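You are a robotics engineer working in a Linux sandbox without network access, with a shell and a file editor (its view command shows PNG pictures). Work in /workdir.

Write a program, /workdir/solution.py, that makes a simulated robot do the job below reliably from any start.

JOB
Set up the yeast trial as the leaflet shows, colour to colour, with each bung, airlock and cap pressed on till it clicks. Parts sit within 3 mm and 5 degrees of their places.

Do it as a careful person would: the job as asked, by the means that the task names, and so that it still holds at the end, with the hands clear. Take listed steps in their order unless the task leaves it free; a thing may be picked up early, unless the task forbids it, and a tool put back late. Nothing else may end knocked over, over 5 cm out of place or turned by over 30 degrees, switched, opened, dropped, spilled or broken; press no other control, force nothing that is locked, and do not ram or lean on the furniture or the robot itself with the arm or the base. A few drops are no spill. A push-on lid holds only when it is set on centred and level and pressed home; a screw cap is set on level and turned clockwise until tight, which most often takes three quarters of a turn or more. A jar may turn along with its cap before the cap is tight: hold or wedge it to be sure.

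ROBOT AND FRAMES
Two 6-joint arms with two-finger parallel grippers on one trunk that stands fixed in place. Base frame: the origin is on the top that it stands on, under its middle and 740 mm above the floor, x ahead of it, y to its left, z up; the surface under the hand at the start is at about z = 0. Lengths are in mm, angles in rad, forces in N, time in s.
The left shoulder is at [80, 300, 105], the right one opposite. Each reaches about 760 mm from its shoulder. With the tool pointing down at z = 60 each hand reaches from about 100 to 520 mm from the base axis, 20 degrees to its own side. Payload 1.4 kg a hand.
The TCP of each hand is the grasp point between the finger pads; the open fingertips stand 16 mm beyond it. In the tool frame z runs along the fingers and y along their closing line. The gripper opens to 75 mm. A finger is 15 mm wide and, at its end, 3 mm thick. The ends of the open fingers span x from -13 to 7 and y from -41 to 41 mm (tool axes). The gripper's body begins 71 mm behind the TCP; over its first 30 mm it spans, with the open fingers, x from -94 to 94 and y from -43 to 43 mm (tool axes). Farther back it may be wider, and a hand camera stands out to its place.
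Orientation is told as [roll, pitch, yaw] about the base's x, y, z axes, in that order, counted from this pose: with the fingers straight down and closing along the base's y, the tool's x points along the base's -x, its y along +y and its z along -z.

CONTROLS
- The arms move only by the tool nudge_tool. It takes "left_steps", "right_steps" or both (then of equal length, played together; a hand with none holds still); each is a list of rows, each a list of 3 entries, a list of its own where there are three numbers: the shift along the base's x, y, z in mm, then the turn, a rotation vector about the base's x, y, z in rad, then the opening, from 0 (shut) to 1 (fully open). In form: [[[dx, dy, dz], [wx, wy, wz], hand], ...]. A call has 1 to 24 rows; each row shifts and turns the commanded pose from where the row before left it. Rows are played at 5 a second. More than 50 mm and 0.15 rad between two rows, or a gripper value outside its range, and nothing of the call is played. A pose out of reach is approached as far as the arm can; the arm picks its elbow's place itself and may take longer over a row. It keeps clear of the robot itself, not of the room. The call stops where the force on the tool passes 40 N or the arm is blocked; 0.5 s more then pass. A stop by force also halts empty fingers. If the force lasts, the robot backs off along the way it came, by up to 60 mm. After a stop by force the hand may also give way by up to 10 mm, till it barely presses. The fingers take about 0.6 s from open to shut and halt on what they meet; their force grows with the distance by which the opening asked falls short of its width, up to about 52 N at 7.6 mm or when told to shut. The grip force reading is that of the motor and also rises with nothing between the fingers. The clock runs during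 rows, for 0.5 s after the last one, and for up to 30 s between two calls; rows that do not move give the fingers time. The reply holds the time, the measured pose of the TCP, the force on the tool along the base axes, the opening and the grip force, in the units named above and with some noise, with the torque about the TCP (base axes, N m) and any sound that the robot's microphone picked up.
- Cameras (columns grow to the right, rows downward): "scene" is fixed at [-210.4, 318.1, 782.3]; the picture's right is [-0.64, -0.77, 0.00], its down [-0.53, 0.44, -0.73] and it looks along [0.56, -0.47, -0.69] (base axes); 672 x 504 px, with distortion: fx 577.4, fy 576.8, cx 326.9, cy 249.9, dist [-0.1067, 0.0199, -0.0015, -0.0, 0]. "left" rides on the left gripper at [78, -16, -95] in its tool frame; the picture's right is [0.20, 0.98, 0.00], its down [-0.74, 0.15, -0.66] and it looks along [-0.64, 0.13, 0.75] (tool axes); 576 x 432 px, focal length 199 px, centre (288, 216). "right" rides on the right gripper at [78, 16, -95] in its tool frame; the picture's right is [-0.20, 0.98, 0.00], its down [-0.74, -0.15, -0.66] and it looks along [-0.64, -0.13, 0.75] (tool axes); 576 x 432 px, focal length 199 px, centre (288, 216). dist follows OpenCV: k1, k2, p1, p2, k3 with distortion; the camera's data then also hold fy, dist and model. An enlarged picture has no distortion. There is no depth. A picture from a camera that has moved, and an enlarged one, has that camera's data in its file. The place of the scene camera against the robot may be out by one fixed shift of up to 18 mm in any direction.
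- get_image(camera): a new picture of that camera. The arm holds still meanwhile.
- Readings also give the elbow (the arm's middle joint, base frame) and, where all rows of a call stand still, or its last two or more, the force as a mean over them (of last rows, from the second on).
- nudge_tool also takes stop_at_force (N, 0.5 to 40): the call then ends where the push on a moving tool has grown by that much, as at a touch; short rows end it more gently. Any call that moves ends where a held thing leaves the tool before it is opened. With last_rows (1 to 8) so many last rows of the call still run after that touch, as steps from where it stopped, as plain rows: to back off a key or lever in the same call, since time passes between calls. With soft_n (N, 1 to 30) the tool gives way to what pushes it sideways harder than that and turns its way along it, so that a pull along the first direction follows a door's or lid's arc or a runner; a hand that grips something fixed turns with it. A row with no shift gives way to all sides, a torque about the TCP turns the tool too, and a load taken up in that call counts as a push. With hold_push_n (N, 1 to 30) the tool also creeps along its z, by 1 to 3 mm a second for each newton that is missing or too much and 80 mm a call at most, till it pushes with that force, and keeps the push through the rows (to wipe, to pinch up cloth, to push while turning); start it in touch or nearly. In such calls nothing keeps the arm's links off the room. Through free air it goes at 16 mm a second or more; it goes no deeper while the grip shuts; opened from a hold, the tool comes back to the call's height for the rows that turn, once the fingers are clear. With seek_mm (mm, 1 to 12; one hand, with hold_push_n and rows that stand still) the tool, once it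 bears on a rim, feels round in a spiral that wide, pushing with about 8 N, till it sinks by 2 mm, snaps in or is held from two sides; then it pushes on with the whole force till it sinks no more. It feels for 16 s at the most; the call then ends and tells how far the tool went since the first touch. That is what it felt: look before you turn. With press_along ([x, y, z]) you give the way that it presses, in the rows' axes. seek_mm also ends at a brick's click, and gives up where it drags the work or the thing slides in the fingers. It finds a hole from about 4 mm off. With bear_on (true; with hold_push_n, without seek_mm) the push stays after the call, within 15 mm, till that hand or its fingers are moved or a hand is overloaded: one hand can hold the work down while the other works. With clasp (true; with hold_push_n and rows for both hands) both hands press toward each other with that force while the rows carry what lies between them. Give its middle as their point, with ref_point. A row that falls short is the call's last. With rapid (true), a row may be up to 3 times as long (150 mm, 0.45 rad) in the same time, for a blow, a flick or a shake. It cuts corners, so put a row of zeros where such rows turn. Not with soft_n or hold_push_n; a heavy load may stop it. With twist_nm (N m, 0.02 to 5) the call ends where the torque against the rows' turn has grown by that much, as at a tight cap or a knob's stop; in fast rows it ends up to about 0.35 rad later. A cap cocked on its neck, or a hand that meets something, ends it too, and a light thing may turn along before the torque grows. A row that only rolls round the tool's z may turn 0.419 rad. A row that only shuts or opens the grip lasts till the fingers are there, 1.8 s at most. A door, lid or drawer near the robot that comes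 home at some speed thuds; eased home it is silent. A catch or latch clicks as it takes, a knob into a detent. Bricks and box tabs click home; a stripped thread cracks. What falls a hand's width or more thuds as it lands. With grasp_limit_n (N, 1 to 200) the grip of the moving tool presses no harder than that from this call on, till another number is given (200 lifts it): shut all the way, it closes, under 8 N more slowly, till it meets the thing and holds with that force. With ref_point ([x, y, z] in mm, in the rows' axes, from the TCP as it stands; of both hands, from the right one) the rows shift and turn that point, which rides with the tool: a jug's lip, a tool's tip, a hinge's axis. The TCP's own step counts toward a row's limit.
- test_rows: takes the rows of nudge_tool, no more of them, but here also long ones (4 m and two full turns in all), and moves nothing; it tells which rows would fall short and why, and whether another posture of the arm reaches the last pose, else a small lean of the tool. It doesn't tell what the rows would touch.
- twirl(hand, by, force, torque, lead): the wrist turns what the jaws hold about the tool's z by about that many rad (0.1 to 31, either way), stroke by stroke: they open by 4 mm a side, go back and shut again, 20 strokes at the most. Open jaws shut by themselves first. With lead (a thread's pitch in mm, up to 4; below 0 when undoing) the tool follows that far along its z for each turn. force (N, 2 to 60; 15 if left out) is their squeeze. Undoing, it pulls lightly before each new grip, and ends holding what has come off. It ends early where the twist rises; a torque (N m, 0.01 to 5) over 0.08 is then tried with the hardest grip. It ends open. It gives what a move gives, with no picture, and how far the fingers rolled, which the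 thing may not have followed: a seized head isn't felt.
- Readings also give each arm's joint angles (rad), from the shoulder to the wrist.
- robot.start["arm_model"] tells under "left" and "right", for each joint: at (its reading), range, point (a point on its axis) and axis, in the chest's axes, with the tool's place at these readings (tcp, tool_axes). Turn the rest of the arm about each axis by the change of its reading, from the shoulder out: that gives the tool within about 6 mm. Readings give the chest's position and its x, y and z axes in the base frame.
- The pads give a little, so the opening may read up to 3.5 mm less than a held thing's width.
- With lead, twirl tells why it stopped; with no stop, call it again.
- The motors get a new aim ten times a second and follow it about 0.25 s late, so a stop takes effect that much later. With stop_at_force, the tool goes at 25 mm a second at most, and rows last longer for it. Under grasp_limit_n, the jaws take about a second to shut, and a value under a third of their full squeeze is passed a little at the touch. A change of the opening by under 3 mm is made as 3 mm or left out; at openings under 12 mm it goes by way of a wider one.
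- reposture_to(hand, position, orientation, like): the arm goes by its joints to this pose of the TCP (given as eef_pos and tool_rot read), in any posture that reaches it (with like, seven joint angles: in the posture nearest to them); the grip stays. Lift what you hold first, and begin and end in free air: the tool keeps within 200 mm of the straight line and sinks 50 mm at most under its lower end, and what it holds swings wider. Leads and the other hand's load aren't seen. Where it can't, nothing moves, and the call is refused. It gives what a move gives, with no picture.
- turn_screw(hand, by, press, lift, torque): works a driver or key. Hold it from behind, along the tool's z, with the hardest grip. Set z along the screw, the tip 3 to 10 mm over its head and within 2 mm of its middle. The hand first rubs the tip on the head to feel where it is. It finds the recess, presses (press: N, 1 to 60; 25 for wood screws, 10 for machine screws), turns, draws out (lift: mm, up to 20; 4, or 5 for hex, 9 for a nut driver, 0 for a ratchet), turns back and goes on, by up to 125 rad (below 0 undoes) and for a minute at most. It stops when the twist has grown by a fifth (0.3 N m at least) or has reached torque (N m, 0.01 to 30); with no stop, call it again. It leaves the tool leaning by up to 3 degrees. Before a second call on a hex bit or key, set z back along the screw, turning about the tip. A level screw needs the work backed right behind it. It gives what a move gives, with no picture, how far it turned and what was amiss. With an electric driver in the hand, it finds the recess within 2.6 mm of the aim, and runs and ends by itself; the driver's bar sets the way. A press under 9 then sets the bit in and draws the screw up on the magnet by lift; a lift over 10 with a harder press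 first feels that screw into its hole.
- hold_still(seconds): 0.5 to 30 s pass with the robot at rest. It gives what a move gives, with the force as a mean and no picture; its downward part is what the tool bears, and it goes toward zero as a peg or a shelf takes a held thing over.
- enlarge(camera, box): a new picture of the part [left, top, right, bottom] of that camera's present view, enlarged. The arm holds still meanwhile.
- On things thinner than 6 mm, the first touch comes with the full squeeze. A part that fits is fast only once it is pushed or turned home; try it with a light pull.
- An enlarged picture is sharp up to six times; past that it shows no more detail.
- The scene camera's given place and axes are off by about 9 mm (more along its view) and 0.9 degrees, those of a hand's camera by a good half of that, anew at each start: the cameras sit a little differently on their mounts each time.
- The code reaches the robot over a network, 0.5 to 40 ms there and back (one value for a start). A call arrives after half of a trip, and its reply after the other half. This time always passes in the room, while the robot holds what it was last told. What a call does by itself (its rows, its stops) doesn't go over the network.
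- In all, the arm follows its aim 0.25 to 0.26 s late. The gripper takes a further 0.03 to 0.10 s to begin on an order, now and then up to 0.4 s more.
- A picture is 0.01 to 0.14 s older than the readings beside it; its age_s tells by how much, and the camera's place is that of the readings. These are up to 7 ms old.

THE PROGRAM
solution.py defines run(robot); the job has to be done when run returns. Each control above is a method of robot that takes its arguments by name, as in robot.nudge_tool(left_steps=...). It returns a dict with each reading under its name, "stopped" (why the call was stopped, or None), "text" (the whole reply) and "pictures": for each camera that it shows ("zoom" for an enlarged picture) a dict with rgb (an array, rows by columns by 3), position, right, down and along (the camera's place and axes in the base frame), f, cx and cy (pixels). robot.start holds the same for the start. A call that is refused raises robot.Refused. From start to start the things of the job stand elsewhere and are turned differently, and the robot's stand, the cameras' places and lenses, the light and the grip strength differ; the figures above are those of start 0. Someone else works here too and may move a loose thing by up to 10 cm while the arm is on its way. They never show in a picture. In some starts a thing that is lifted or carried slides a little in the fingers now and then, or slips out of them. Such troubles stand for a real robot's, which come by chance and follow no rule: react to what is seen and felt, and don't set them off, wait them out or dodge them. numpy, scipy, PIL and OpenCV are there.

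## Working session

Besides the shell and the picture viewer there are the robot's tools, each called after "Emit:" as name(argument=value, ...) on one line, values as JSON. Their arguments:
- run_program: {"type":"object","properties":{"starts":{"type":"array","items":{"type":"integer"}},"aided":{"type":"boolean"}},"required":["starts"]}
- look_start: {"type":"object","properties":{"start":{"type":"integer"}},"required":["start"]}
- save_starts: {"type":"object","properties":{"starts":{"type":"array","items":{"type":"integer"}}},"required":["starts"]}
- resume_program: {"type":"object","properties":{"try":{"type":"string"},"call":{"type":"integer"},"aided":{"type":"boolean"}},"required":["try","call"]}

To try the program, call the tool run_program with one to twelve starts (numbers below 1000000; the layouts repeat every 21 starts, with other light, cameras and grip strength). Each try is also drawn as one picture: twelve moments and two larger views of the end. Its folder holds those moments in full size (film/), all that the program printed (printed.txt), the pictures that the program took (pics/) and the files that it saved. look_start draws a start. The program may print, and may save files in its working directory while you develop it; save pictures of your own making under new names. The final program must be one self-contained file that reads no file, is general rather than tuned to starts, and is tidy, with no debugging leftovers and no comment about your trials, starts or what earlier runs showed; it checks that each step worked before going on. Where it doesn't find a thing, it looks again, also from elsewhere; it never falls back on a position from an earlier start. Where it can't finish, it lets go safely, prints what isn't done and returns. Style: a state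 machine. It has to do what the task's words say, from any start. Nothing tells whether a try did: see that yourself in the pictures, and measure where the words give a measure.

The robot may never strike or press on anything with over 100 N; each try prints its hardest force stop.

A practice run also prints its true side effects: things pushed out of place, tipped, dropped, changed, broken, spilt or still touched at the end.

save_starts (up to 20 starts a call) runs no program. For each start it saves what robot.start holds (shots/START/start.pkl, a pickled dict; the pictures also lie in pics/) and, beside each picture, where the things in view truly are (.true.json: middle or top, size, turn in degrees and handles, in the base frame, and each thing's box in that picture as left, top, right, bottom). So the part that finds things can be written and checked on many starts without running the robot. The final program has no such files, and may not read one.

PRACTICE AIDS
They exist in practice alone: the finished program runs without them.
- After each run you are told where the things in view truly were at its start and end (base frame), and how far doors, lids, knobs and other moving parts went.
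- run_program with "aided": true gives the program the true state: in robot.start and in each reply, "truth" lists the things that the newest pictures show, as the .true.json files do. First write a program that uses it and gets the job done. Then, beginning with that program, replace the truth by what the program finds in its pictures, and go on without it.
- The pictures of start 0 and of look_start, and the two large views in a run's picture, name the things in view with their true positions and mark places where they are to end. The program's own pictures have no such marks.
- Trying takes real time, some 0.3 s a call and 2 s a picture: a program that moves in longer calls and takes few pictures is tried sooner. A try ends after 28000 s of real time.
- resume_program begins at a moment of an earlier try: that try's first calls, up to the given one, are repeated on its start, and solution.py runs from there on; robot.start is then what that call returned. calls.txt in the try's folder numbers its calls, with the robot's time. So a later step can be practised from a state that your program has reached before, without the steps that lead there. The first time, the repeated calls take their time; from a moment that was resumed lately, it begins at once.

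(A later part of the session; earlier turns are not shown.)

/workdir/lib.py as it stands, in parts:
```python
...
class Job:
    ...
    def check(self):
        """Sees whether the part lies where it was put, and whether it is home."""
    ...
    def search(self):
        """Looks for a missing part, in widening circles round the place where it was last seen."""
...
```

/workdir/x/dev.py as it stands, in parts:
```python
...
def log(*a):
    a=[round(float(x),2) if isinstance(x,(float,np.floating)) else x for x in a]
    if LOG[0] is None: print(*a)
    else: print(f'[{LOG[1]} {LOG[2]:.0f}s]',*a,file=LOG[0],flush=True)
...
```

```bash
cd /workdir && grep -n "SOUND\|heard" runs/039_start165/log.txt | head -30; grep -n "bung" runs/039_start165/log.txt | grep -E "move|twist|push|check" | head -40 | cut -c1-220; cat x/dev.py
```

```text
424:[807 860s] SOUND heard: snap
670:[1209 1191s] SOUND heard: snap
703:[1265 1248s] SOUND heard: snap
38:[170 255s]    move blue bung left leave 10.23 w 38 h 28.43 tilt 50.0 [-25.7  48.  -20.2  13.8 -18.   16. ] [340.  90.]
164:[383 509s]    move red bung right seat 2.98 w 38 h 31.4 tilt 20.0 [67.2 22.1  8.3 39.6  0.5 -1.2] [ 377.1 -102.4]
199:[439 567s]    move red bung right refit 0.0 w 38 h 31.4 tilt 20.0 [32.  12.6 -6.3 64.7 -4.1 10.9] [ 377.9 -102.4]
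223:[474 593s]    move red bung right refit 0.0 w 38 h 31.4 tilt 20.0 [31.4 11.4 -4.7 63.3  2.1 -6.6] [ 375.9 -101.5]
247:[515 627s]    move red bung right refit 0.0 w 38 h 31.4 tilt 20.0 [32.8 12.2 -5.9 64.5 -4.5 11.6] [374.4 -99.7]
273:[559 659s]    move red bung right refit 0.0 w 38 h 31.4 tilt 20.0 [32.5 12.5 -6.2 64.7 -4.5 11.3] [ 376.7 -100.2]
297:[600 693s]    move red bung right refit 0.0 w 38 h 31.4 tilt 20.0 [ 31.   12.   -5.6  64.6   6.3 -18.4] [ 374.9 -100. ]
321:[639 725s]    move red bung right refit 0.0 w 38 h 31.4 tilt 20.0 [32.7 12.4 -6.1 64.7 -4.5 11.5] [ 375.6 -100.6]
347:[679 753s]    move red bung right refit 0.0 w 38 h 31.4 tilt 20.0 [32.  11.7 -5.2 63.5 -0.2 -0.5] [ 375.9 -100. ]
371:[718 783s]    move red bung right refit 0.0 w 38 h 31.4 tilt 20.0 [31.9 12.  -5.5 63.8 -0.2 -0.5] [376.1 -99.8]
395:[757 814s]    move yellow bung right seat 3.0 w 38 h 31.4 tilt 20.0 [ 37.4 -16.4  48.9  50.4 -17.8  63.6] [ 377.8 -197.9]
431:[813 864s]    move blue bung right seat 3.03 w 38 h 31.4 tilt 20.0 [ 54.4  38.2 -16.4  48.3   0.5  -2. ] [ 376.8 -292.1]
470:[873 921s]    move blue bung right refit 0.0 w 38 h 31.4 tilt 20.0 [ -6.3   3.    4.2  72.2  24.1 -60.4] [ 377.2 -293.6]
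494:[910 950s]    move blue bung right refit 0.0 w 38 h 31.85 tilt 10.0 [  1.    5.9  -0.3  72.8   7.2 -31.1] [ 376.1 -290.3]
518:[947 976s]    move blue bung right refit 0.0 w 38 h 31.4 tilt 20.0 [  0.6   0.    8.   62.7   4.1 -13.7] [ 378.6 -290.5]
544:[989 1006s]    move blue bung right refit 0.0 w 38 h 31.4 tilt 20.0 [ -0.2   0.5   7.3  64.1   8.4 -25.8] [ 378.8 -290.2]
568:[1030 1039s]    move blue bung right refit 0.0 w 38 h 31.4 tilt 20.0 [ 2.4  0.6  7.3 64.1 -6.7 16.4] [ 377.  -290.4]
592:[1069 1068s]    move blue bung right refit 0.0 w 38 h 31.4 tilt 20.0 [ -0.3   0.5   7.3  64.4   8.4 -25.8] [ 377.2 -290.6]
618:[1115 1104s]    move blue bung right refit 0.0 w 38 h 31.4 tilt 20.0 [ 2.5  0.6  7.2 64.1 -6.7 16.5] [ 377.6 -289.7]


import pickle,time,os,traceback
np.set_printoptions(precision=1,suppress=True,linewidth=220)
LOG=[None,0,0.0];TRACE=[];SHOTS=[];TRUTH={}
def log(*a):
    a=[round(float(x),2) if isinstance(x,(float,np.floating)) else x for x in a]
    if LOG[0] is None: print(*a)
    else: print(f'[{LOG[1]} {LOG[2]:.0f}s]',*a,file=LOG[0],flush=True)
def trace(g,arm,r):
    LOG[2]=r['time_s']
    TRACE.append(dict(n=LOG[1],arm=arm.name,aim=arm.aim,reading=arm.reading,f=arm.force,m=r[arm.name+'_moment'],w=arm.width,gf=r[arm.name+'_gripper_force'],t=r['time_s'],held=str(arm.held)))
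def raw(v):
    R=v.reported
    return dict(arm=v.arm.name,pic=dict(png=cv2.imencode('.png',v.rgb)[1],f=v.focal,cx=v.centre[0],cy=v.centre[1],position=R[:3,3],right=R[:3,0],down=R[:3,1],along=R[:3,2]),heading=v.backlash/DRAG,reading=v.reading,width=v.opening,other=v.other[1:])
def cooked(r,arms):
    a=arms[r['arm']=='right'];o=arms[r['arm']=='left'];a.reading,a.width=r['reading'],r['width'];a.angles=a.motor_angles(a.reading)
    a.heading=r.get('heading',np.zeros(6));v=View(a,dict(r['pic'],rgb=cv2.imdecode(r['pic']['png'],1)));v.other=(o,*r['other']);return v
def crop(thing,v,size=300,pose=None,tint=True,reach=3):
    pose=thing.pose if pose is None else pose
    P,N=outline(thing,pose,v)
    if len(P)==0: return np.zeros((size,size,3),'u1')
    px,dep=v.project(P);q=np.clip(px,0,v.size);c=(q.min(0)+q.max(0))/2;h=np.ptp(q,axis=0).max()*.7+4;s=size/2/h
    M=np.array([[s,0,size/2-(c[0]-.5)*s],[0,s,size/2-(c[1]-.5)*s]]);img=cv2.warpAffine(v.rgb[...,::-1],M,(size,size),flags=cv2.INTER_CUBIC)
    if tint: m=cv2.warpAffine(v.tinted(thing.colour)*255,M,(size,size))>127;img[cv2.morphologyEx(m.astype('u1'),cv2.MORPH_GRADIENT,np.ones((2,2)))>0]=(255,255,0)
    off=find_edges(v,thing.colour,px,N,max(1.5,reach*v.focal/dep.mean()));seen=v.shows(P,past_hand=thing is not v.arm.held)
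    for p,n,o,k in zip(px,N,off,seen):
        cv2.circle(img,((p-c)*s+size/2).astype(int).tolist(),1,(0,255,0) if k else (0,90,0),-1)
        if o==o and k: cv2.circle(img,((p+n*o-c)*s+size/2).astype(int).tolist(),1,(255,0,255),-1)
    return img
def shot(tag,thing,v,pose,score,blockers=()):
    if v is None: return
    os.makedirs('fits',exist_ok=True)
    im=cv2.resize(crop(thing,v,300,pose,tint=False),(340,255)) if thing.kind=='rack' else wire(thing,v,pose,255,blockers)
    cv2.putText(im,f'{LOG[1]} {thing} {score:.2f}',(2,12),0,.45,(255,255,255),1);cv2.imwrite(f'fits/{LOG[1]:04d}_{tag}_{thing.kind}.jpg',im)
    h=v.arm.held
    pickle.dump(dict(tag=tag,kind=thing.kind,colour=thing.colour,prior=thing.pose,pose=pose,score=score,blockers=list(blockers),held=thing is h,load=h and (h.kind,h.colour,h.pose),views=[raw(v)],truth=dict(TRUTH)),open(f'fits/{LOG[1]:04d}_{tag}_{thing.kind}.pkl','wb'))
class Counted:
    def __init__(s,robot): s.r=robot;s.start=robot.start;s.Refused=robot.Refused
    def __getattr__(s,n):
        def f(**k):
            LOG[1]+=1;r=getattr(s.r,n)(**k)
            for l in r['text'].split('\n'):
                if any(w in l.lower() for w in ('click','thud','sound','heard','crack')): log('SOUND',l[:200])
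            T=r.get('truth')
            if T:
                for t in (T['things'] if isinstance(T,dict) else T): TRUTH[t['name'].replace('trial ','').replace('dust ','')]=dict(t,n=LOG[1])
            return r
        return f
def tr(p):
    t=TRUTH.get(str(p))
    return '' if not t else f"T{LOG[1]-t['n']}:{t['centre']} tilt {t['tilt']} yaw {t['yaw']}"
def ctr(p,pose=None):
    pose=p.pose if pose is None else pose
    return f"{(pose@[0,0,p.shape.height/2,1])[:3]} lean {lean(pose)/DEG:.1f}"
def save_state(job,name):
    W=job.world
    pickle.dump(dict(n=LOG[1],arms=[{k:v for k,v in vars(a).items() if k!='held'} for a in W.arms],things={k:vars(t) for k,t in W.things.items()},wells=W.wells,extra={k:v for k,v in vars(W).items() if k in ('known',)}),open(name,'wb'))
def load_world(name):
    d=pickle.load(open(name,'rb'));arms=[]
    for v in d['arms']:
        a=Arm.__new__(Arm);a.heading=np.zeros(6);a.push=0.0;a.barred=[];vars(a).update(v,held=None);arms.append(a)
    W=World(arms);W.things={k:Thing(**v) for k,v in d['things'].items()};W.wells=d['wells']
    if abs(list(W.wells.values())[0][1,3])+abs(list(W.wells.values())[1][1,3])>1e-6: W.wells={k:shift(round((inverse(W.things['cork rack'].pose)@w)[0,3]),0,WELL_FLOOR) for k,w in W.wells.items()}
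    W.doubt=0;LOG[1]=d['n']
    return W
def resumed(robot,name):
    W=load_world(name);pics={h:dict(position=[0,0,0],right=[1,0,0],down=[0,1,0],along=[0,0,1]) for h in ('left','right')}
    r=Counted(robot);n=LOG[1];r.start=dict(r.hold_still(seconds=.5),pictures=pics);job=Job(r);job.world=job.rig.world=W;job.rig.arms=W.arms
    for a in W.arms: a.update(r.start)
    job.survey=lambda:State.CHOOSE
    return job
def wire(thing,v,pose,size=400,blockers=()):
    P,N,_=wireframe(thing,pose,v,blockers);img=cv2.resize(v.rgb[...,::-1],(size*4//3,size),interpolation=cv2.INTER_AREA);s=size/v.size[1]
    if len(P):
        o,S=edge_strengths(v,P,N,3);S=(S*(np.abs(o)<.35)).max(1)
        for p,k in zip(v.project(P)[0],S): cv2.circle(img,((p*s-.5)*16).astype(int).tolist(),20,(0,255,0) if k>.4 else (255,0,255),-1,cv2.LINE_AA,4)
    return img
```

```bash
cd /workdir && sed -n 164,250p runs/039_start165/log.txt | cut -c1-240 | grep -v -E "settle|CHOOSE|APPROACH| GRIP"; sed -n 395,430p runs/039_start165/log.txt | cut -c1-240 | grep -v -E "settle|CHOOSE|APPROACH| GRIP"
```

```text
[383 509s]    move red bung right seat 2.98 w 38 h 31.4 tilt 20.0 [67.2 22.1  8.3 39.6  0.5 -1.2] [ 377.1 -102.4]
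[394 532s]    measure red bung 0.95 1.0 1.0 [220.5  77.1  13.4] lean 0.1 d [ 0.9  1.2 -0.7] T0:[213.0, 74.0, 14.0] tilt 0 yaw 80.0
[397 534s]    measure red bung 0.95 1.0 1.0 [221.   77.   13.8] lean 0.1 d [ 0.6 -0.1  0.4] T0:[213.0, 74.0, 14.0] tilt 0 yaw 80.0
[400 538s]    grip 33.8 8.0 [-0.1 -0.6  0.6]
[400 538s] LIFT red bung
[403 540s]    measure red bung 0.67 1.0 0.7 [221.2  67.6  63.7] lean 0.5 d [ 2.3 -1.  -0.1] T0:[213.0, 64.0, 64.0] tilt 0 yaw 81.0
[403 540s] CARRY red bung
[403 540s]    stance 2.63 [32.1 11.8 -5.2 63.  -0.2 -0.8]
[405 544s] LINE_UP red bung
[406 544s]    measure red bung 0.63 1.0 0.7 [ 380.6 -100.5  175.1] lean 0.5 d [0.5 0.6 0.2] T0:[372.0, -104.0, 176.0] tilt 1 yaw 46.0
[411 549s]    measure red bottle 0.56 0.48 0.89 [ 378.8 -102.5   72.9] lean 0.0 d [ 1.7 -0.1  0. ] T0:[371.0, -105.0, 72.0] tilt 0 yaw -94.0
[411 549s]    line [-1.4 -1.1 23.6] 0.15 T0:[369.0, -106.0, 161.0] tilt 1 yaw 45.0 T0:[371.0, -105.0, 72.0] tilt 0 yaw -94.0
[414 552s]    measure red bottle 0.55 0.52 0.87 [ 378.3 -102.2   73.4] lean 0.1 d [-0.4  0.4  0.5] T0:[371.0, -105.0, 72.0] tilt 0 yaw -94.0
[414 552s]    line [ 0.4 -0.3 15.9] 0.23 T0:[370.0, -105.0, 153.0] tilt 1 yaw 45.0 T0:[371.0, -105.0, 72.0] tilt 0 yaw -94.0
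[415 552s]    measure red bung 0.82 1.0 0.75 [ 378.5 -102.1  153.6] lean 0.9 d [0.  0.2 0.3] T0:[370.0, -105.0, 153.0] tilt 1 yaw 45.0
[415 552s] INSERT red bung
[417 554s]    in 9 [-0.1  0.2 -1.6] [-0.1 -0.9  0. ] F [2.7 1.  1.1] w 35.9 T0:[370.0, -105.0, 144.0] tilt 1 yaw 45.0 T0:[371.0, -105.0, 72.0] tilt 0 yaw -94.0
[420 556s]    in 6 [0.9 0.2 1.6] [-0. -1.  0.] F [-1.4 -0.1 -0.4] w 35.5 T0:[370.0, -105.0, 145.0] tilt 1 yaw 45.0 T0:[371.0, -105.0, 72.0] tilt 0 yaw -94.0
[420 556s] TWIST red bung
[422 560s]    twist 14 off [-0.8 -0.   2.5] [-0.2  0.3  1.2] F [0.6 1.3 7.4] w 35.5 T0:[369.0, -103.0, 148.0] tilt 1 yaw -23.0 T0:[370.0, -104.0, 72.0] tilt 0 yaw -113.0
[424 561s]    twist 4 off [ 0.2 -0.4  0.3] [ 0.1 -0.4 -1.4] F [-0.2  2.   7.8] w 35.5 T0:[371.0, -105.0, 146.0] tilt 1 yaw -6.0 T0:[371.0, -106.0, 72.0] tilt 0 yaw -97.0
[424 561s] PRESS red bung
[426 562s]    push 7.5 off [-0.4  0.9  3.4] [ 0.3 -0.4  0.6] F [-0.2 -1.4 17.6] w 35.5 T0:[371.0, -106.0, 141.0] tilt 1 yaw -6.0 T0:[371.0, -106.0, 72.0] tilt 0 yaw -96.0
[428 562s]    push 15.0 off [0.2 1.5 1. ] [ 0.2 -0.4  0.8] F [ 0.4 -0.8 16.1] w 35.5 T0:[371.0, -106.0, 137.0] tilt 1 yaw -6.0 T0:[371.0, -106.0, 72.0] tilt 0 yaw -96.0
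[430 563s]    push 22.5 off [-0.2  0.5 -0.6] [ 0.4 -0.2  0.8] F [-0.7 -0.9 25.1] w 35.5 T0:[371.0, -106.0, 136.0] tilt 1 yaw -6.0 T0:[371.0, -106.0, 72.0] tilt 0 yaw -96.0
[432 564s]    push 30.0 off [ 0.3  1.4 -0.6] [ 0.5 -0.4  0.8] F [ 0.9 -0.8 33.5] w 35.5 T0:[371.0, -106.0, 136.0] tilt 0 yaw -5.0 T0:[371.0, -106.0, 72.0] tilt 0 yaw -96.0
[432 564s] RELEASE red bung
[437 567s] CHECK red bung
[438 567s]    measure red bung 0.85 1.0 0.94 [ 378.7 -103.4  135.8] lean 0.2 d [ 0.4 -1.2 -4.6] T0:[371.0, -106.0, 136.0] tilt 0 yaw -4.0
[439 567s]    measure red bottle 0.51 0.58 0.64 [ 377.9 -102.3   73.4] lean 0.0 d [-0.5 -0.1  0. ] T0:[371.0, -106.0, 72.0] tilt 0 yaw -94.0
[439 567s]    check [ 0.3 -1.2 -1.6] -1.64 False False
[439 567s]    move red bung right refit 0.0 w 38 h 31.4 tilt 20.0 [32.  12.6 -6.3 64.7 -4.1 10.9] [ 377.9 -102.4]
[444 573s]    measure red bung 0.9 1.0 0.95 [ 378.8 -102.1  135.8] lean 0.5 d [0.1 1.3 0.1] T0:[371.0, -106.0, 136.0] tilt 0 yaw -4.0
[447 575s]    measure red bung 0.9 1.0 0.94 [ 379.3 -102.9  136.6] lean 0.4 d [ 0.5 -0.8  0.8] T0:[371.0, -106.0, 136.0] tilt 0 yaw -4.0
[450 579s]    grip 34.9 13.5 [-0.7 -0.1  0.5]
[450 579s] INSERT red bung
[452 579s]    in 9 [ 1.4 -0.4 -9.8] [ 0.4 -0.1 -0. ] F [-2.  -1.1  0. ] w 34.9 T0:[371.0, -106.0, 136.0] tilt 0 yaw -4.0 T0:[371.0, -106.0, 72.0] tilt 0 yaw -94.0
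[455 581s]    in 6 [ 1.6 -0.7 -6.9] [ 0.4 -0.1 -0.1] F [-2.2 -1.3  0.4] w 34.2 T0:[371.0, -106.0, 136.0] tilt 0 yaw -4.0 T0:[371.0, -106.0, 72.0] tilt 0 yaw -94.0
[455 581s] TWIST red bung
[457 585s]    twist 14 off [-0.7 -1.   1.4] [-0.5  0.1  0.7] F [-0.8 -1.5  0. ] w 34.2 T0:[370.0, -106.0, 137.0] tilt 0 yaw -73.0 T0:[370.0, -107.0, 73.0] tilt 0 yaw -163.0
[459 586s]    twist 4 off [-1.6  0.1  0.9] [ 0.3  0.1 -1.5] F [2.  2.4 0. ] w 34.2 T0:[369.0, -105.0, 136.0] tilt 0 yaw -56.0 T0:[369.0, -105.0, 72.0] tilt 0 yaw -146.0
[459 586s] PRESS red bung
[461 587s]    push 7.5 off [0.3 0.9 0.4] [ 0.  -0.   1.1] F [1.1 1.  9.7] w 34.2 T0:[369.0, -105.0, 136.0] tilt 0 yaw -55.0 T0:[369.0, -105.0, 72.0] tilt 0 yaw -145.0
[463 588s]    push 15.0 off [1.  1.2 1.1] [ 0.2 -0.3  1.1] F [-0.4  0.5 10.1] w 34.2 T0:[369.0, -105.0, 136.0] tilt 0 yaw -55.0 T0:[369.0, -105.0, 72.0] tilt 0 yaw -145.0
[465 588s]    push 22.5 off [1.  0.6 1.7] [ 0.3 -0.5  1. ] F [ 0.7  1.  23.4] w 34.2 T0:[369.0, -105.0, 136.0] tilt 0 yaw -55.0 T0:[369.0, -105.0, 72.0] tilt 0 yaw -145.0
[467 589s]    push 30.0 off [0.4 1.6 0.8] [ 0.2 -0.3  1.2] F [-2.2 -0.4 26. ] w 34.2 T0:[369.0, -105.0, 136.0] tilt 0 yaw -55.0 T0:[369.0, -105.0, 72.0] tilt 0 yaw -145.0
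[467 589s] RELEASE red bung
[472 593s] CHECK red bung
[473 593s]    measure red bung 0.89 1.0 0.95 [ 376.5 -102.8  136. ] lean 0.7 d [-1.3 -0.4 -4.5] T0:[369.0, -105.0, 136.0] tilt 1 yaw -54.0
[474 593s]    measure red bottle 0.52 0.54 0.63 [ 376.1 -101.6   73.3] lean 0.3 d [-1.5  0.6 -0.1] T0:[369.0, -105.0, 72.0] tilt 0 yaw -144.0
[474 593s]    check [-0.  -1.4 -1.3] -1.32 False False
[474 593s]    move red bung right refit 0.0 w 38 h 31.4 tilt 20.0 [31.4 11.4 -4.7 63.3  2.1 -6.6] [ 375.9 -101.5]
[479 600s]    measure red bung 0.94 1.0 0.96 [ 376.8 -101.   136.3] lean 1.0 d [0.4 1.9 0.3] T0:[369.0, -105.0, 136.0] tilt 1 yaw -54.0
[482 601s]    measure red bung 0.95 1.0 0.95 [ 376.9 -101.3  136.7] lean 0.9 d [ 0.1 -0.3  0.4] T0:[369.0, -105.0, 136.0] tilt 1 yaw -54.0
[491 613s]    grip 37.6 7.0 [1.2 0.5 0.6]
[491 613s] INSERT red bung
[493 613s]    in 9 [ 1.2  0.3 -9.6] [ 0.7 -0.4  0. ] F [-1.1 -1.1  0.2] w 37.6 T0:[369.0, -105.0, 136.0] tilt 1 yaw -54.0 T0:[369.0, -105.0, 72.0] tilt 0 yaw -144.0
[496 616s]    in 6 [ 0.8  0.9 -6.5] [ 0.7 -0.4  0.1] F [-1.2 -1.2 -0.3] w 36.8 T0:[369.0, -105.0, 136.0] tilt 1 yaw -54.0 T0:[369.0, -105.0, 72.0] tilt 0 yaw -144.0
[496 616s] TWIST red bung
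[498 619s]    twist 14 off [ 0.4 -1.  -0.2] [-0.7  0.3  0.8] F [-2.2 -3.1 -0.3] w 36.8 T0:[369.0, -105.0, 136.0] tilt 1 yaw -124.0 T0:[369.0, -105.0, 72.0] tilt 0 yaw 146.0
[500 620s]    twist 4 off [-0.6  0.3 -0.1] [ 0.4 -0.3 -2.1] F [ 0.3  1.1 -0.2] w 36.8 T0:[368.0, -103.0, 136.0] tilt 1 yaw -106.0 T0:[368.0, -103.0, 72.0] tilt 0 yaw 164.0
[500 620s] PRESS red bung
[502 621s]    push 7.5 off [0.6 1.4 0.4] [0.3 0.  1.3] F [-1.8 -0.3  2.1] w 36.8 T0:[368.0, -103.0, 136.0] tilt 1 yaw -105.0 T0:[368.0, -103.0, 72.0] tilt 0 yaw 165.0
[504 622s]    push 15.0 off [0.3 2.8 1.3] [0.2 0.  1.4] F [ 0.8  0.5 13.9] w 36.8 T0:[368.0, -103.0, 136.0] tilt 1 yaw -105.0 T0:[368.0, -103.0, 72.0] tilt 0 yaw 165.0
[506 623s]    push 22.5 off [0.3 3.1 3. ] [ 0.4 -0.2  1.5] F [ 0.1 -0.8 22. ] w 36.8 T0:[368.0, -103.0, 136.0] tilt 1 yaw -105.0 T0:[368.0, -103.0, 72.0] tilt 0 yaw 165.0
[508 623s]    push 30.0 off [0.2 1.9 0.8] [0.2 0.1 1.5] F [ 0.5  0.  25.6] w 36.8 T0:[368.0, -103.0, 136.0] tilt 0 yaw -105.0 T0:[368.0, -103.0, 72.0] tilt 0 yaw 165.0
[508 623s] RELEASE red bung
[513 627s] CHECK red bung
[514 627s]    measure red bung 0.89 1.0 0.95 [ 375.8 -100.4  136.3] lean 0.4 d [ 0.1  1.1 -4. ] T0:[368.0, -103.0, 136.0] tilt 0 yaw -105.0
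[515 627s]    measure red bottle 0.52 0.56 0.64 [374.7 -99.9  73.6] lean 0.4 d [-1.4  1.5  0.3] T0:[368.0, -103.0, 72.0] tilt 0 yaw 165.0
[515 627s]    check [ 1.  -1.4 -1.3] -1.3 False False
[515 627s]    move red bung right refit 0.0 w 38 h 31.4 tilt 20.0 [32.8 12.2 -5.9 64.5 -4.5 11.6] [374.4 -99.7]
[520 632s]    measure red bung 0.91 1.0 0.95 [375.5 -99.5 136. ] lean 0.5 d [-0.3  0.9 -0.3] T0:[368.0, -103.0, 136.0] tilt 0 yaw -105.0
[523 634s]    measure red bung 0.91 1.0 0.94 [376.1 -99.4 136.7] lean 0.5 d [0.6 0.1 0.7] T0:[368.0, -103.0, 136.0] tilt 0 yaw -105.0
[757 814s]    move yellow bung right seat 3.0 w 38 h 31.4 tilt 20.0 [ 37.4 -16.4  48.9  50.4 -17.8  63.6] [ 377.8 -197.9]
[762 819s]    measure yellow bung 0.92 1.0 1.0 [ 234.5 -189.6   13.8] lean 0.2 d [ 1.4  0.3 -0.5] T0:[226.0, -192.0, 14.0] tilt 0 yaw 17.0
[765 820s]    measure yellow bung 0.89 1.0 1.0 [ 234.6 -189.5   14.1] lean 0.3 d [0.1 0.1 0.2] T0:[226.0, -192.0, 14.0] tilt 0 yaw 17.0
[774 832s]    grip 35.9 5.7 [-0.3  0.   0.7]
[774 832s] LIFT yellow bung
[777 834s]    measure yellow bung 0.68 1.0 0.73 [ 227.2 -186.2   65.5] lean 0.4 d [ 0.2 -0.4 -0.1] T0:[218.0, -188.0, 65.0] tilt 0 yaw 17.0
[777 834s] CARRY yellow bung
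[777 834s]    stance 2.36 [ 16.9   3.3   4.7  62.9   4.5 -14.4]
[779 839s] LINE_UP yellow bung
[780 839s]    measure yellow bung 0.7 1.0 0.75 [ 379.9 -197.5  171.6] lean 0.5 d [ 0.6 -0.6 -0.1] T0:[371.0, -201.0, 172.0] tilt 1 yaw 76.0
[785 843s]    measure yellow bottle 0.53 0.67 0.89 [ 378.7 -198.    73. ] lean 0.1 d [1.3 0.1 0.3] T0:[371.0, -200.0, 72.0] tilt 0 yaw 165.0
[785 843s]    line [-1.3 -0.7 21.5] 0.18 T0:[369.0, -202.0, 158.0] tilt 0 yaw 76.0 T0:[371.0, -200.0, 72.0] tilt 0 yaw 165.0
[788 846s]    measure yellow bottle 0.53 0.67 0.88 [ 378.4 -197.6   72.8] lean 0.1 d [-0.3  0.3 -0.2] T0:[371.0, -200.0, 72.0] tilt 0 yaw 165.0
[788 846s]    line [ 0.9 -0.2 17.9] 0.23 T0:[370.0, -201.0, 155.0] tilt 0 yaw 76.0 T0:[371.0, -200.0, 72.0] tilt 0 yaw 165.0
[791 849s]    measure yellow bottle 0.52 0.67 0.88 [ 378.3 -198.    72.7] lean 0.1 d [-0.2 -0.3 -0.1] T0:[371.0, -200.0, 72.0] tilt 0 yaw 165.0
[791 849s]    line [-0.2 -0.  17.4] 0.39 T0:[370.0, -201.0, 154.0] tilt 0 yaw 76.0 T0:[371.0, -200.0, 72.0] tilt 0 yaw 165.0
[792 849s]    measure yellow bung 0.85 1.0 0.77 [ 377.4 -198.   154.5] lean 0.5 d [-0.7 -0.2  0.3] T0:[369.0, -201.0, 154.0] tilt 0 yaw 76.0
[792 849s] INSERT yellow bung
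[794 851s]    in 9 [-1.4  0.3  0.5] [-0.3 -0.3  0.2] F [2.4 0.1 2. ] w 37.2 T0:[369.0, -201.0, 146.0] tilt 0 yaw 76.0 T0:[371.0, -200.0, 72.0] tilt 0 yaw 165.0
[797 854s]    in 6 [-1.9  0.6  1.4] [-0.2 -0.4  0.1] F [ 0.8 -0.1  4.2] w 37.0 T0:[368.0, -200.0, 144.0] tilt 1 yaw 76.0 T0:[368.0, -200.0, 72.0] tilt 0 yaw 166.0
[797 854s] TWIST yellow bung
[799 857s]    twist 14 off [-1.7 -0.9 -1.9] [-0.1  0.8  1.2] F [-2.8 -1.9  1.3] w 37.0 T0:[369.0, -198.0, 143.0] tilt 1 yaw 8.0 T0:[369.0, -199.0, 72.0] tilt 0 yaw 98.0
[801 858s]    twist 4 off [ 1.2  0.6 -0.9] [-0.  -0.1 -2.3] F [1.  0.7 1.6] w 37.0 T0:[371.0, -198.0, 143.0] tilt 1 yaw 24.0 T0:[371.0, -199.0, 72.0] tilt 0 yaw 114.0
[801 858s] PRESS yellow bung
[803 859s]    push 7.5 off [0.3 0.4 4.4] [ 0.3 -0.7  0.8] F [-0.3 -0.1 16. ] w 37.0 T0:[371.0, -199.0, 141.0] tilt 1 yaw 25.0 T0:[371.0, -199.0, 72.0] tilt 0 yaw 115.0
[805 860s]    push 15.0 off [ 1.2 -0.   4.3] [ 0.4 -0.9  0.8] F [-2.3 -0.6 19.1] w 37.0 T0:[371.0, -199.0, 140.0] tilt 1 yaw 25.0 T0:[371.0, -199.0, 72.0] tilt 0 yaw 115.0
[807 860s] SOUND heard: snap
[807 861s]    push 22.5 off [ 2.  -0.1  2.3] [ 0.6 -0.7  0.8] F [-1.  -0.3 22.2] w 37.0 T0:[371.0, -199.0, 136.0] tilt 0 yaw 25.0 T0:[371.0, -199.0, 72.0] tilt 0 yaw 115.0
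[807 861s] RELEASE yellow bung
[812 864s] CHECK yellow bung
[813 864s]    measure yellow bung 0.87 1.0 0.95 [ 379.1 -196.3  136.4] lean 0.4 d [ 0.8  1.5 -0.3] T0:[371.0, -199.0, 136.0] tilt 0 yaw 25.0
[813 864s]    check [ 0.9  1.4 -0.3] -0.28 True True
```

```bash
cd /workdir && ls runs/039_start165 | head -40; sed -n 420,436p runs/039_start165/calls.txt | cut -c1-200; for r in 179 181; do echo == $r; grep -E "move|push|check|SOUND" runs/039_start$r/log.txt | grep -B7 -m1 "False False" | cut -c1-230; done
```

```text
calls.txt
film
film.png
fits
log.txt
pics
printed.txt
solution.py
state.pkl
state1030.pkl
state1069.pkl
state1115.pkl
state1152.pkl
state1215.pkl
state1271.pkl
state170.pkl
state201.pkl
state234.pkl
state276.pkl
state312.pkl
state383.pkl
state439.pkl
state474.pkl
state515.pkl
state559.pkl
state600.pkl
state639.pkl
state679.pkl
state718.pkl
state757.pkl
state813.pkl
state873.pkl
state910.pkl
state947.pkl
state989.pkl
trace.pkl
420 555.9 s nudge_tool
421 555.9 s test_rows
422 559.5 s nudge_tool
423 559.5 s test_rows
424 560.9 s nudge_tool
425 561.0 s test_rows
426 561.7 s nudge_tool
427 561.8 s test_rows
428 562.5 s nudge_tool
429 562.5 s test_rows
430 563.3 s nudge_tool
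431 563.3 s test_rows
432 564.0 s nudge_tool
433 564.1 s test_rows
434 564.8 s nudge_tool
435 565.8 s nudge_tool
436 565.8 s test_rows
== 179
[506 663s]    push 22.5 off [0.9 0.4 1.5] [ 0.5 -0.6  0.9] F [-0.2 -0.5 21.6] w 36.3 T0:[403.0, -91.0, 136.0] tilt 1 yaw -164.0 T0:[403.0, -91.0, 72.0] tilt 0 yaw -74.0
[512 667s]    check [-1.5  0.  -0.8] -0.77 True True
[512 667s]    move blue bung right seat 3.4 w 38 h 30.66 tilt 30.0 [ 69.2  27.    3.5  33.7  15.6 -27.3] [ 475.1 -153.3]
[560 718s]    push 7.5 off [ 0.8 -0.7  4.2] [-0.2 -0.7  1.4] F [-2.2  0.8 14.6] w 36.7 T0:[470.0, -158.0, 141.0] tilt 2 yaw 12.0 T0:[470.0, -158.0, 72.0] tilt 0 yaw -78.0
[562 719s]    push 15.0 off [ 1.7 -0.9  2.3] [-0.4 -0.3  1.4] F [-2.3 -1.8 16.3] w 36.7 T0:[470.0, -158.0, 138.0] tilt 1 yaw 12.0 T0:[470.0, -158.0, 72.0] tilt 0 yaw -78.0
[564 720s]    push 22.5 off [ 0.1 -1.3  0.2] [-0.7  0.   1.4] F [ 0.1  0.1 24.9] w 36.7 T0:[470.0, -158.0, 136.0] tilt 1 yaw 12.0 T0:[470.0, -158.0, 72.0] tilt 0 yaw -78.0
[566 721s]    push 30.0 off [ 0.5 -1.   0. ] [-0.8 -0.1  1.5] F [-4.7 -1.1 32.4] w 36.5 T0:[470.0, -158.0, 136.0] tilt 1 yaw 12.0 T0:[470.0, -158.0, 72.0] tilt 0 yaw -78.0
[573 726s]    check [ 0.2 -0.7 -0.1] -0.12 False False
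== 181
[463 573s]    push 22.5 off [1.9 0.1 1.6] [ 0.6 -0.7  0.7] F [-1.8  0.1 19.9] w 36.5 T0:[403.0, -90.0, 136.0] tilt 0 yaw 20.0 T0:[403.0, -90.0, 72.0] tilt 0 yaw -160.0
[469 577s]    check [ 0.3 -0.2 -1.1] -1.07 True True
[469 577s]    move blue bung right seat 5.55 w 38 h 28.43 tilt 50.0 [ 65.3  57.5 -39.9  27.1 -24.6  25.7] [ 471.  -161.5]
[521 630s]    push 7.5 off [-0.3  3.1  2.6] [0.7 0.2 1.5] F [-2.   1.8  8.9] w 36.3 T0:[470.0, -159.0, 136.0] tilt 0 yaw -136.0 T0:[469.0, -158.0, 72.0] tilt 0 yaw -8.0
[523 631s]    push 15.0 off [0.4 3.5 2.8] [0.6 0.1 1.5] F [-5.7 -0.4 18.3] w 36.3 T0:[470.0, -158.0, 136.0] tilt 0 yaw -136.0 T0:[469.0, -158.0, 72.0] tilt 0 yaw -8.0
[525 631s]    push 22.5 off [0.8 2.9 2.9] [0.5 0.2 1.4] F [-5.5  0.8 24.3] w 36.3 T0:[470.0, -158.0, 136.0] tilt 0 yaw -136.0 T0:[470.0, -158.0, 72.0] tilt 0 yaw -8.0
[527 632s]    push 30.0 off [1.7 3.8 4.6] [ 0.5 -0.2  1.4] F [-6.  -0.6 34.2] w 36.3 T0:[470.0, -158.0, 136.0] tilt 0 yaw -136.0 T0:[470.0, -158.0, 72.0] tilt 0 yaw -8.0
[534 636s]    check [-1.2 -0.   0.3] 0.26 False False
```

```bash
cd /workdir && for r in runs/0[23]*; do f=$r/log.txt; [ -f $f ] || continue; n=$(grep -c "check.* True True" $f); m=$(grep -E "check.* False False" $f | awk '{print $(NF-2)}' | tr '\n' ' '); echo "$r ok=$n fail: $m"; done | grep -v "fail: $" | tail -40
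```

```text
runs/025_start1 ok=3 fail: -1.03 -0.41 -0.02 -0.43 0.03 -0.38 3.15 -0.57 0.01 -0.27 -0.32 4.94 4.9 5.49 6.12 5.49 -1.31 -0.15 
runs/026_start1 ok=7 fail: 4.19 
runs/027_start3 ok=9 fail: 2.49 2.43 
runs/027_start6 ok=9 fail: 2.08 2.24 
runs/031_start134 ok=3 fail: 6.32 4.32 
runs/031_start137 ok=4 fail: inf 2.41 
runs/031_start145 ok=3 fail: 3.73 
runs/032_start147 ok=9 fail: inf 1.22 1.4 
runs/032_start151 ok=9 fail: 1.63 1.89 1.24 0.18 
runs/032_start152 ok=6 fail: inf inf 
runs/032_start161 ok=8 fail: 0.52 
runs/039_start152 ok=9 fail: 4.44 0.35 
runs/039_start157 ok=9 fail: 5.78 4.53 0.72 
runs/039_start161 ok=9 fail: 4.63 6.13 3.93 1.17 
runs/039_start162 ok=9 fail: 2.85 
runs/039_start165 ok=3 fail: -1.64 -1.32 -1.3 -1.95 -1.18 -1.32 -1.26 -1.51 -1.49 2.57 4.13 -1.41 -0.63 -1.23 -1.1 -1.03 -1.14 
runs/039_start168 ok=8 fail: 2.42 1.64 
runs/039_start171 ok=9 fail: 2.92 3.04 2.02 
runs/039_start179 ok=6 fail: -0.12 -0.83 -1.06 -0.83 -0.62 -1.08 -1.07 -0.17 -0.8 
runs/039_start181 ok=7 fail: 0.26 1.1 1.07 0.52 0.76 1.04 1.1 1.11 0.8 
runs/039_start187 ok=7 fail: 6.35 
```

```bash
cd /workdir && cat > tmp/d1.py <<'E'
import re,glob,sys
for f in sorted(glob.glob('runs/03[1-9]*/log.txt')):
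    L=open(f).read().split('\n');seq=None
    for l in L:
        m=re.search(r'\] PRESS (\w+) (\w+)',l)
        if m: seq=[m[2],m[1],l.split()[0]]
        elif seq is not None:
            if 'SOUND' in l: seq.append('SNAP')
            m=re.search(r'push ([\d.]+).*F \[(.*?)\].*?T\d+:\[(.*?)\].*?yaw (-?[\d.]+).*?yaw (-?[\d.]+)',l)
            if m: seq.append(f"{float(m[3].split(',')[2]):.0f}/{float(m[2].split()[2]):.0f}N"); rel=(float(m[4])-float(m[5]))%90
            if 'RELEASE' in l:
                if seq[0]==sys.argv[1] and len(seq)>3: print(f[5:17],*seq[1:],'rel',rel)
                seq=None
E
python3 tmp/d1.py bung | awk '!( $1=="039_start165" || $1=="039_start179" || $1=="039_start181" ) || !/136.*136.*136.*136/' | cut -c1-100
```

```text
031_start128 red [550 142/15N 140/19N SNAP 136/20N rel 0.0
031_start128 blue [585 141/15N 140/19N SNAP 136/18N rel 0.0
031_start134 yellow [814 144/19N 143/23N 143/26N 143/34N rel 19.0
031_start134 yellow [835 142/16N 142/23N 142/24N 141/31N rel 0.0
031_start134 yellow [856 142/18N 141/22N 141/23N SNAP 136/29N rel 0.0
031_start135 red [849 141/12N 140/19N 137/22N SNAP 137/30N rel 0.0
031_start137 red [616 141/15N 138/15N SNAP 136/22N rel 0.0
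031_start137 yellow [645 141/14N 140/19N SNAP 136/22N rel 0.0
031_start139 red [595 142/14N 141/19N 140/23N SNAP 136/24N rel 1.0
031_start139 yellow [631 141/14N 140/20N SNAP 136/20N rel 0.0
031_start142 yellow [538 140/19N SNAP 136/15N rel 0.0
031_start142 red [566 141/12N 140/19N SNAP 136/21N rel 0.0
031_start144 blue [704 141/18N 141/21N 138/19N SNAP 136/24N rel 0.0
031_start144 yellow [734 140/17N SNAP 137/14N rel 0.0
031_start145 yellow [729 150/17N 150/22N 149/28N 140/23N rel 1.0
031_start145 yellow [754 140/15N SNAP 136/21N rel 0.0
031_start145 red [785 142/12N 140/19N SNAP 137/22N rel 0.0
032_start147 red [223 141/15N 137/18N SNAP 137/23N rel 0.0
032_start147 blue [261 143/19N 142/23N 138/21N 138/27N rel 11.0
032_start147 blue [282 137/12N SNAP 137/19N rel 0.0
032_start147 yellow [320 150/15N 150/21N 149/27N SNAP 136/27N rel 0.0
032_start148 yellow [209 141/16N 140/21N SNAP 137/23N rel 0.0
032_start148 red [242 142/16N 141/20N SNAP 136/22N rel 0.0
032_start148 blue [272 141/15N 140/19N SNAP 136/23N rel 0.0
032_start151 yellow [203 142/15N 141/21N SNAP 136/20N rel 0.0
032_start151 red [232 143/19N 142/21N 142/25N 138/26N rel 12.0
032_start151 red [254 139/11N 137/13N SNAP 136/21N rel 0.0
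032_start151 blue [285 144/23N 143/24N 143/29N 140/28N rel 15.0
032_start151 blue [306 139/13N 138/20N 138/24N 138/31N rel 0.0
032_start151 blue [327 138/14N SNAP 136/17N rel 0.0
032_start152 blue [254 141/18N SNAP 136/17N rel 0.0
032_start152 red [287 141/18N 140/22N SNAP 136/25N rel 0.0
032_start154 yellow [213 140/20N SNAP 136/18N rel 0.0
032_start154 blue [242 140/20N SNAP 136/18N rel 0.0
032_start154 red [275 141/13N 140/17N SNAP 136/23N rel 0.0
032_start155 yellow [255 141/17N 140/22N SNAP 136/24N rel 1.0
032_start155 red [294 141/17N SNAP 136/19N rel 0.0
032_start155 blue [329 141/14N 140/19N SNAP 136/22N rel 0.0
032_start157 yellow [195 142/19N 141/22N 140/26N SNAP 137/32N rel 0.0
032_start157 blue [230 140/18N 140/19N SNAP 136/24N rel 0.0
032_start157 red [264 144/17N 144/21N 140/25N SNAP 136/29N rel 0.0
032_start159 blue [212 140/19N SNAP 136/14N rel 0.0
032_start159 red [240 142/11N 140/14N SNAP 136/20N rel 0.0
032_start159 yellow [272 140/18N SNAP 137/13N rel 0.0
032_start161 yellow [215 141/15N 140/19N SNAP 136/21N rel 0.0
032_start161 red [246 141/16N 140/21N SNAP 136/23N rel 0.0
032_start161 blue [281 141/15N 140/20N SNAP 136/21N rel 0.0
032_start162 blue [214 141/14N 140/18N SNAP 136/23N rel 0.0
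032_start162 yellow [247 143/24N 143/25N 142/33N 140/34N rel 81.0
032_start162 red [282 141/16N SNAP 137/12N rel 0.0
032_start164 red [245 141/15N 140/18N SNAP 136/23N rel 0.0
032_start164 yellow [274 140/20N SNAP 136/18N rel 0.0
032_start164 blue [307 141/18N 141/21N SNAP 137/22N rel 0.0
039_start152 blue [331 141/16N 139/16N SNAP 136/21N rel 0.0
039_start152 red [384 144/20N 143/22N 143/28N 142/35N rel 19.0
039_start152 red [419 142/17N 141/21N 140/26N SNAP 136/28N rel 89.0
039_start152 yellow [470 138/2N 136/12N 136/21N 136/25N rel 57.0
039_start152 yellow [513 138/8N SNAP 137/16N rel 0.0
039_start155 yellow [521 141/18N 141/22N 138/21N SNAP 136/31N rel 0.0
039_start155 red [588 142/18N 141/23N 139/20N SNAP 136/35N rel 0.0
039_start155 blue [649 142/16N 140/21N SNAP 136/24N rel 0.0
039_start157 yellow [331 142/18N 142/22N 141/26N 138/29N rel 0.0
039_start157 blue [390 143/19N 143/22N 142/28N 141/31N rel 17.0
039_start157 blue [431 141/18N SNAP 136/18N rel 0.0
039_start157 red [488 144/20N 144/21N 141/27N SNAP 136/29N rel 0.0
039_start161 red [409 141/18N 138/17N SNAP 136/24N rel 0.0
039_start161 yellow [461 141/14N 140/19N SNAP 136/23N rel 0.0
039_start161 blue [514 143/20N 143/21N 142/32N 142/40N rel 17.0
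039_start161 blue [549 143/23N 143/24N 142/32N 142/17N rel 1.0
039_start161 blue [586 142/22N 142/24N 141/34N 140/40N rel 0.0
039_start161 blue [626 141/17N 141/22N 141/26N 139/30N rel 0.0
039_start162 blue [377 141/15N 140/19N SNAP 136/23N rel 1.0
039_start162 yellow [426 143/20N 142/23N 141/23N 140/36N rel 80.0
039_start162 yellow [461 141/21N 141/23N 140/27N SNAP 137/30N rel 0.0
039_start162 red [522 141/15N 139/16N SNAP 136/21N rel 0.0
039_start165 red [424 141/18N 137/16N 136/25N 136/34N rel 1.0
039_start165 yellow [801 141/16N 140/19N SNAP 136/22N rel 0.0
039_start165 blue [858 142/20N 142/22N 142/29N 140/33N rel 14.0
039_start165 blue [895 141/19N 141/19N 141/31N 141/37N rel 0.0
039_start165 blue [932 142/22N 142/22N 142/29N 137/29N rel 0.0
039_start168 red [450 141/16N 140/22N SNAP 136/22N rel 0.0
039_start168 blue [503 141/16N 140/17N SNAP 136/22N rel 0.0
039_start168 yellow [570 139/8N 139/12N 138/21N SNAP 136/28N rel 89.0
039_start171 yellow [328 142/17N 141/22N 140/23N 140/34N rel 22.0
039_start171 yellow [363 140/14N 140/21N 139/22N 139/33N rel 19.0
039_start171 yellow [402 140/19N 139/22N 139/28N 139/33N rel 1.0
039_start171 yellow [442 139/9N 138/15N SNAP 136/22N rel 0.0
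039_start171 blue [495 141/16N 140/20N SNAP 136/22N rel 0.0
039_start171 red [548 141/17N 138/15N SNAP 136/22N rel 0.0
039_start176 yellow [533 141/20N 140/23N SNAP 136/25N rel 1.0
039_start176 red [592 141/19N 141/24N SNAP 137/23N rel 0.0
039_start176 blue [649 141/15N 140/17N SNAP 136/23N rel 0.0
039_start179 red [447 141/15N 138/16N SNAP 136/22N rel 1.0
039_start179 yellow [500 141/15N 140/18N SNAP 136/22N rel 0.0
039_start179 blue [558 141/15N 138/16N 136/25N 136/32N rel 0.0
039_start181 red [395 141/17N SNAP 137/16N rel 1.0
039_start181 yellow [457 141/14N 139/15N SNAP 136/20N rel 0.0
039_start181 blue [558 141/20N 141/23N SNAP 137/29N rel 0.0
039_start187 blue [693 141/16N 139/17N SNAP 136/24N rel 0.0
039_start187 yellow [755 142/15N 141/21N SNAP 136/27N rel 1.0
039_start187 red [807 143/12N 142/18N 143/5N rel 0.0
039_start187 red [840 142/19N 141/23N 141/25N SNAP 136/30N rel 0.0
```

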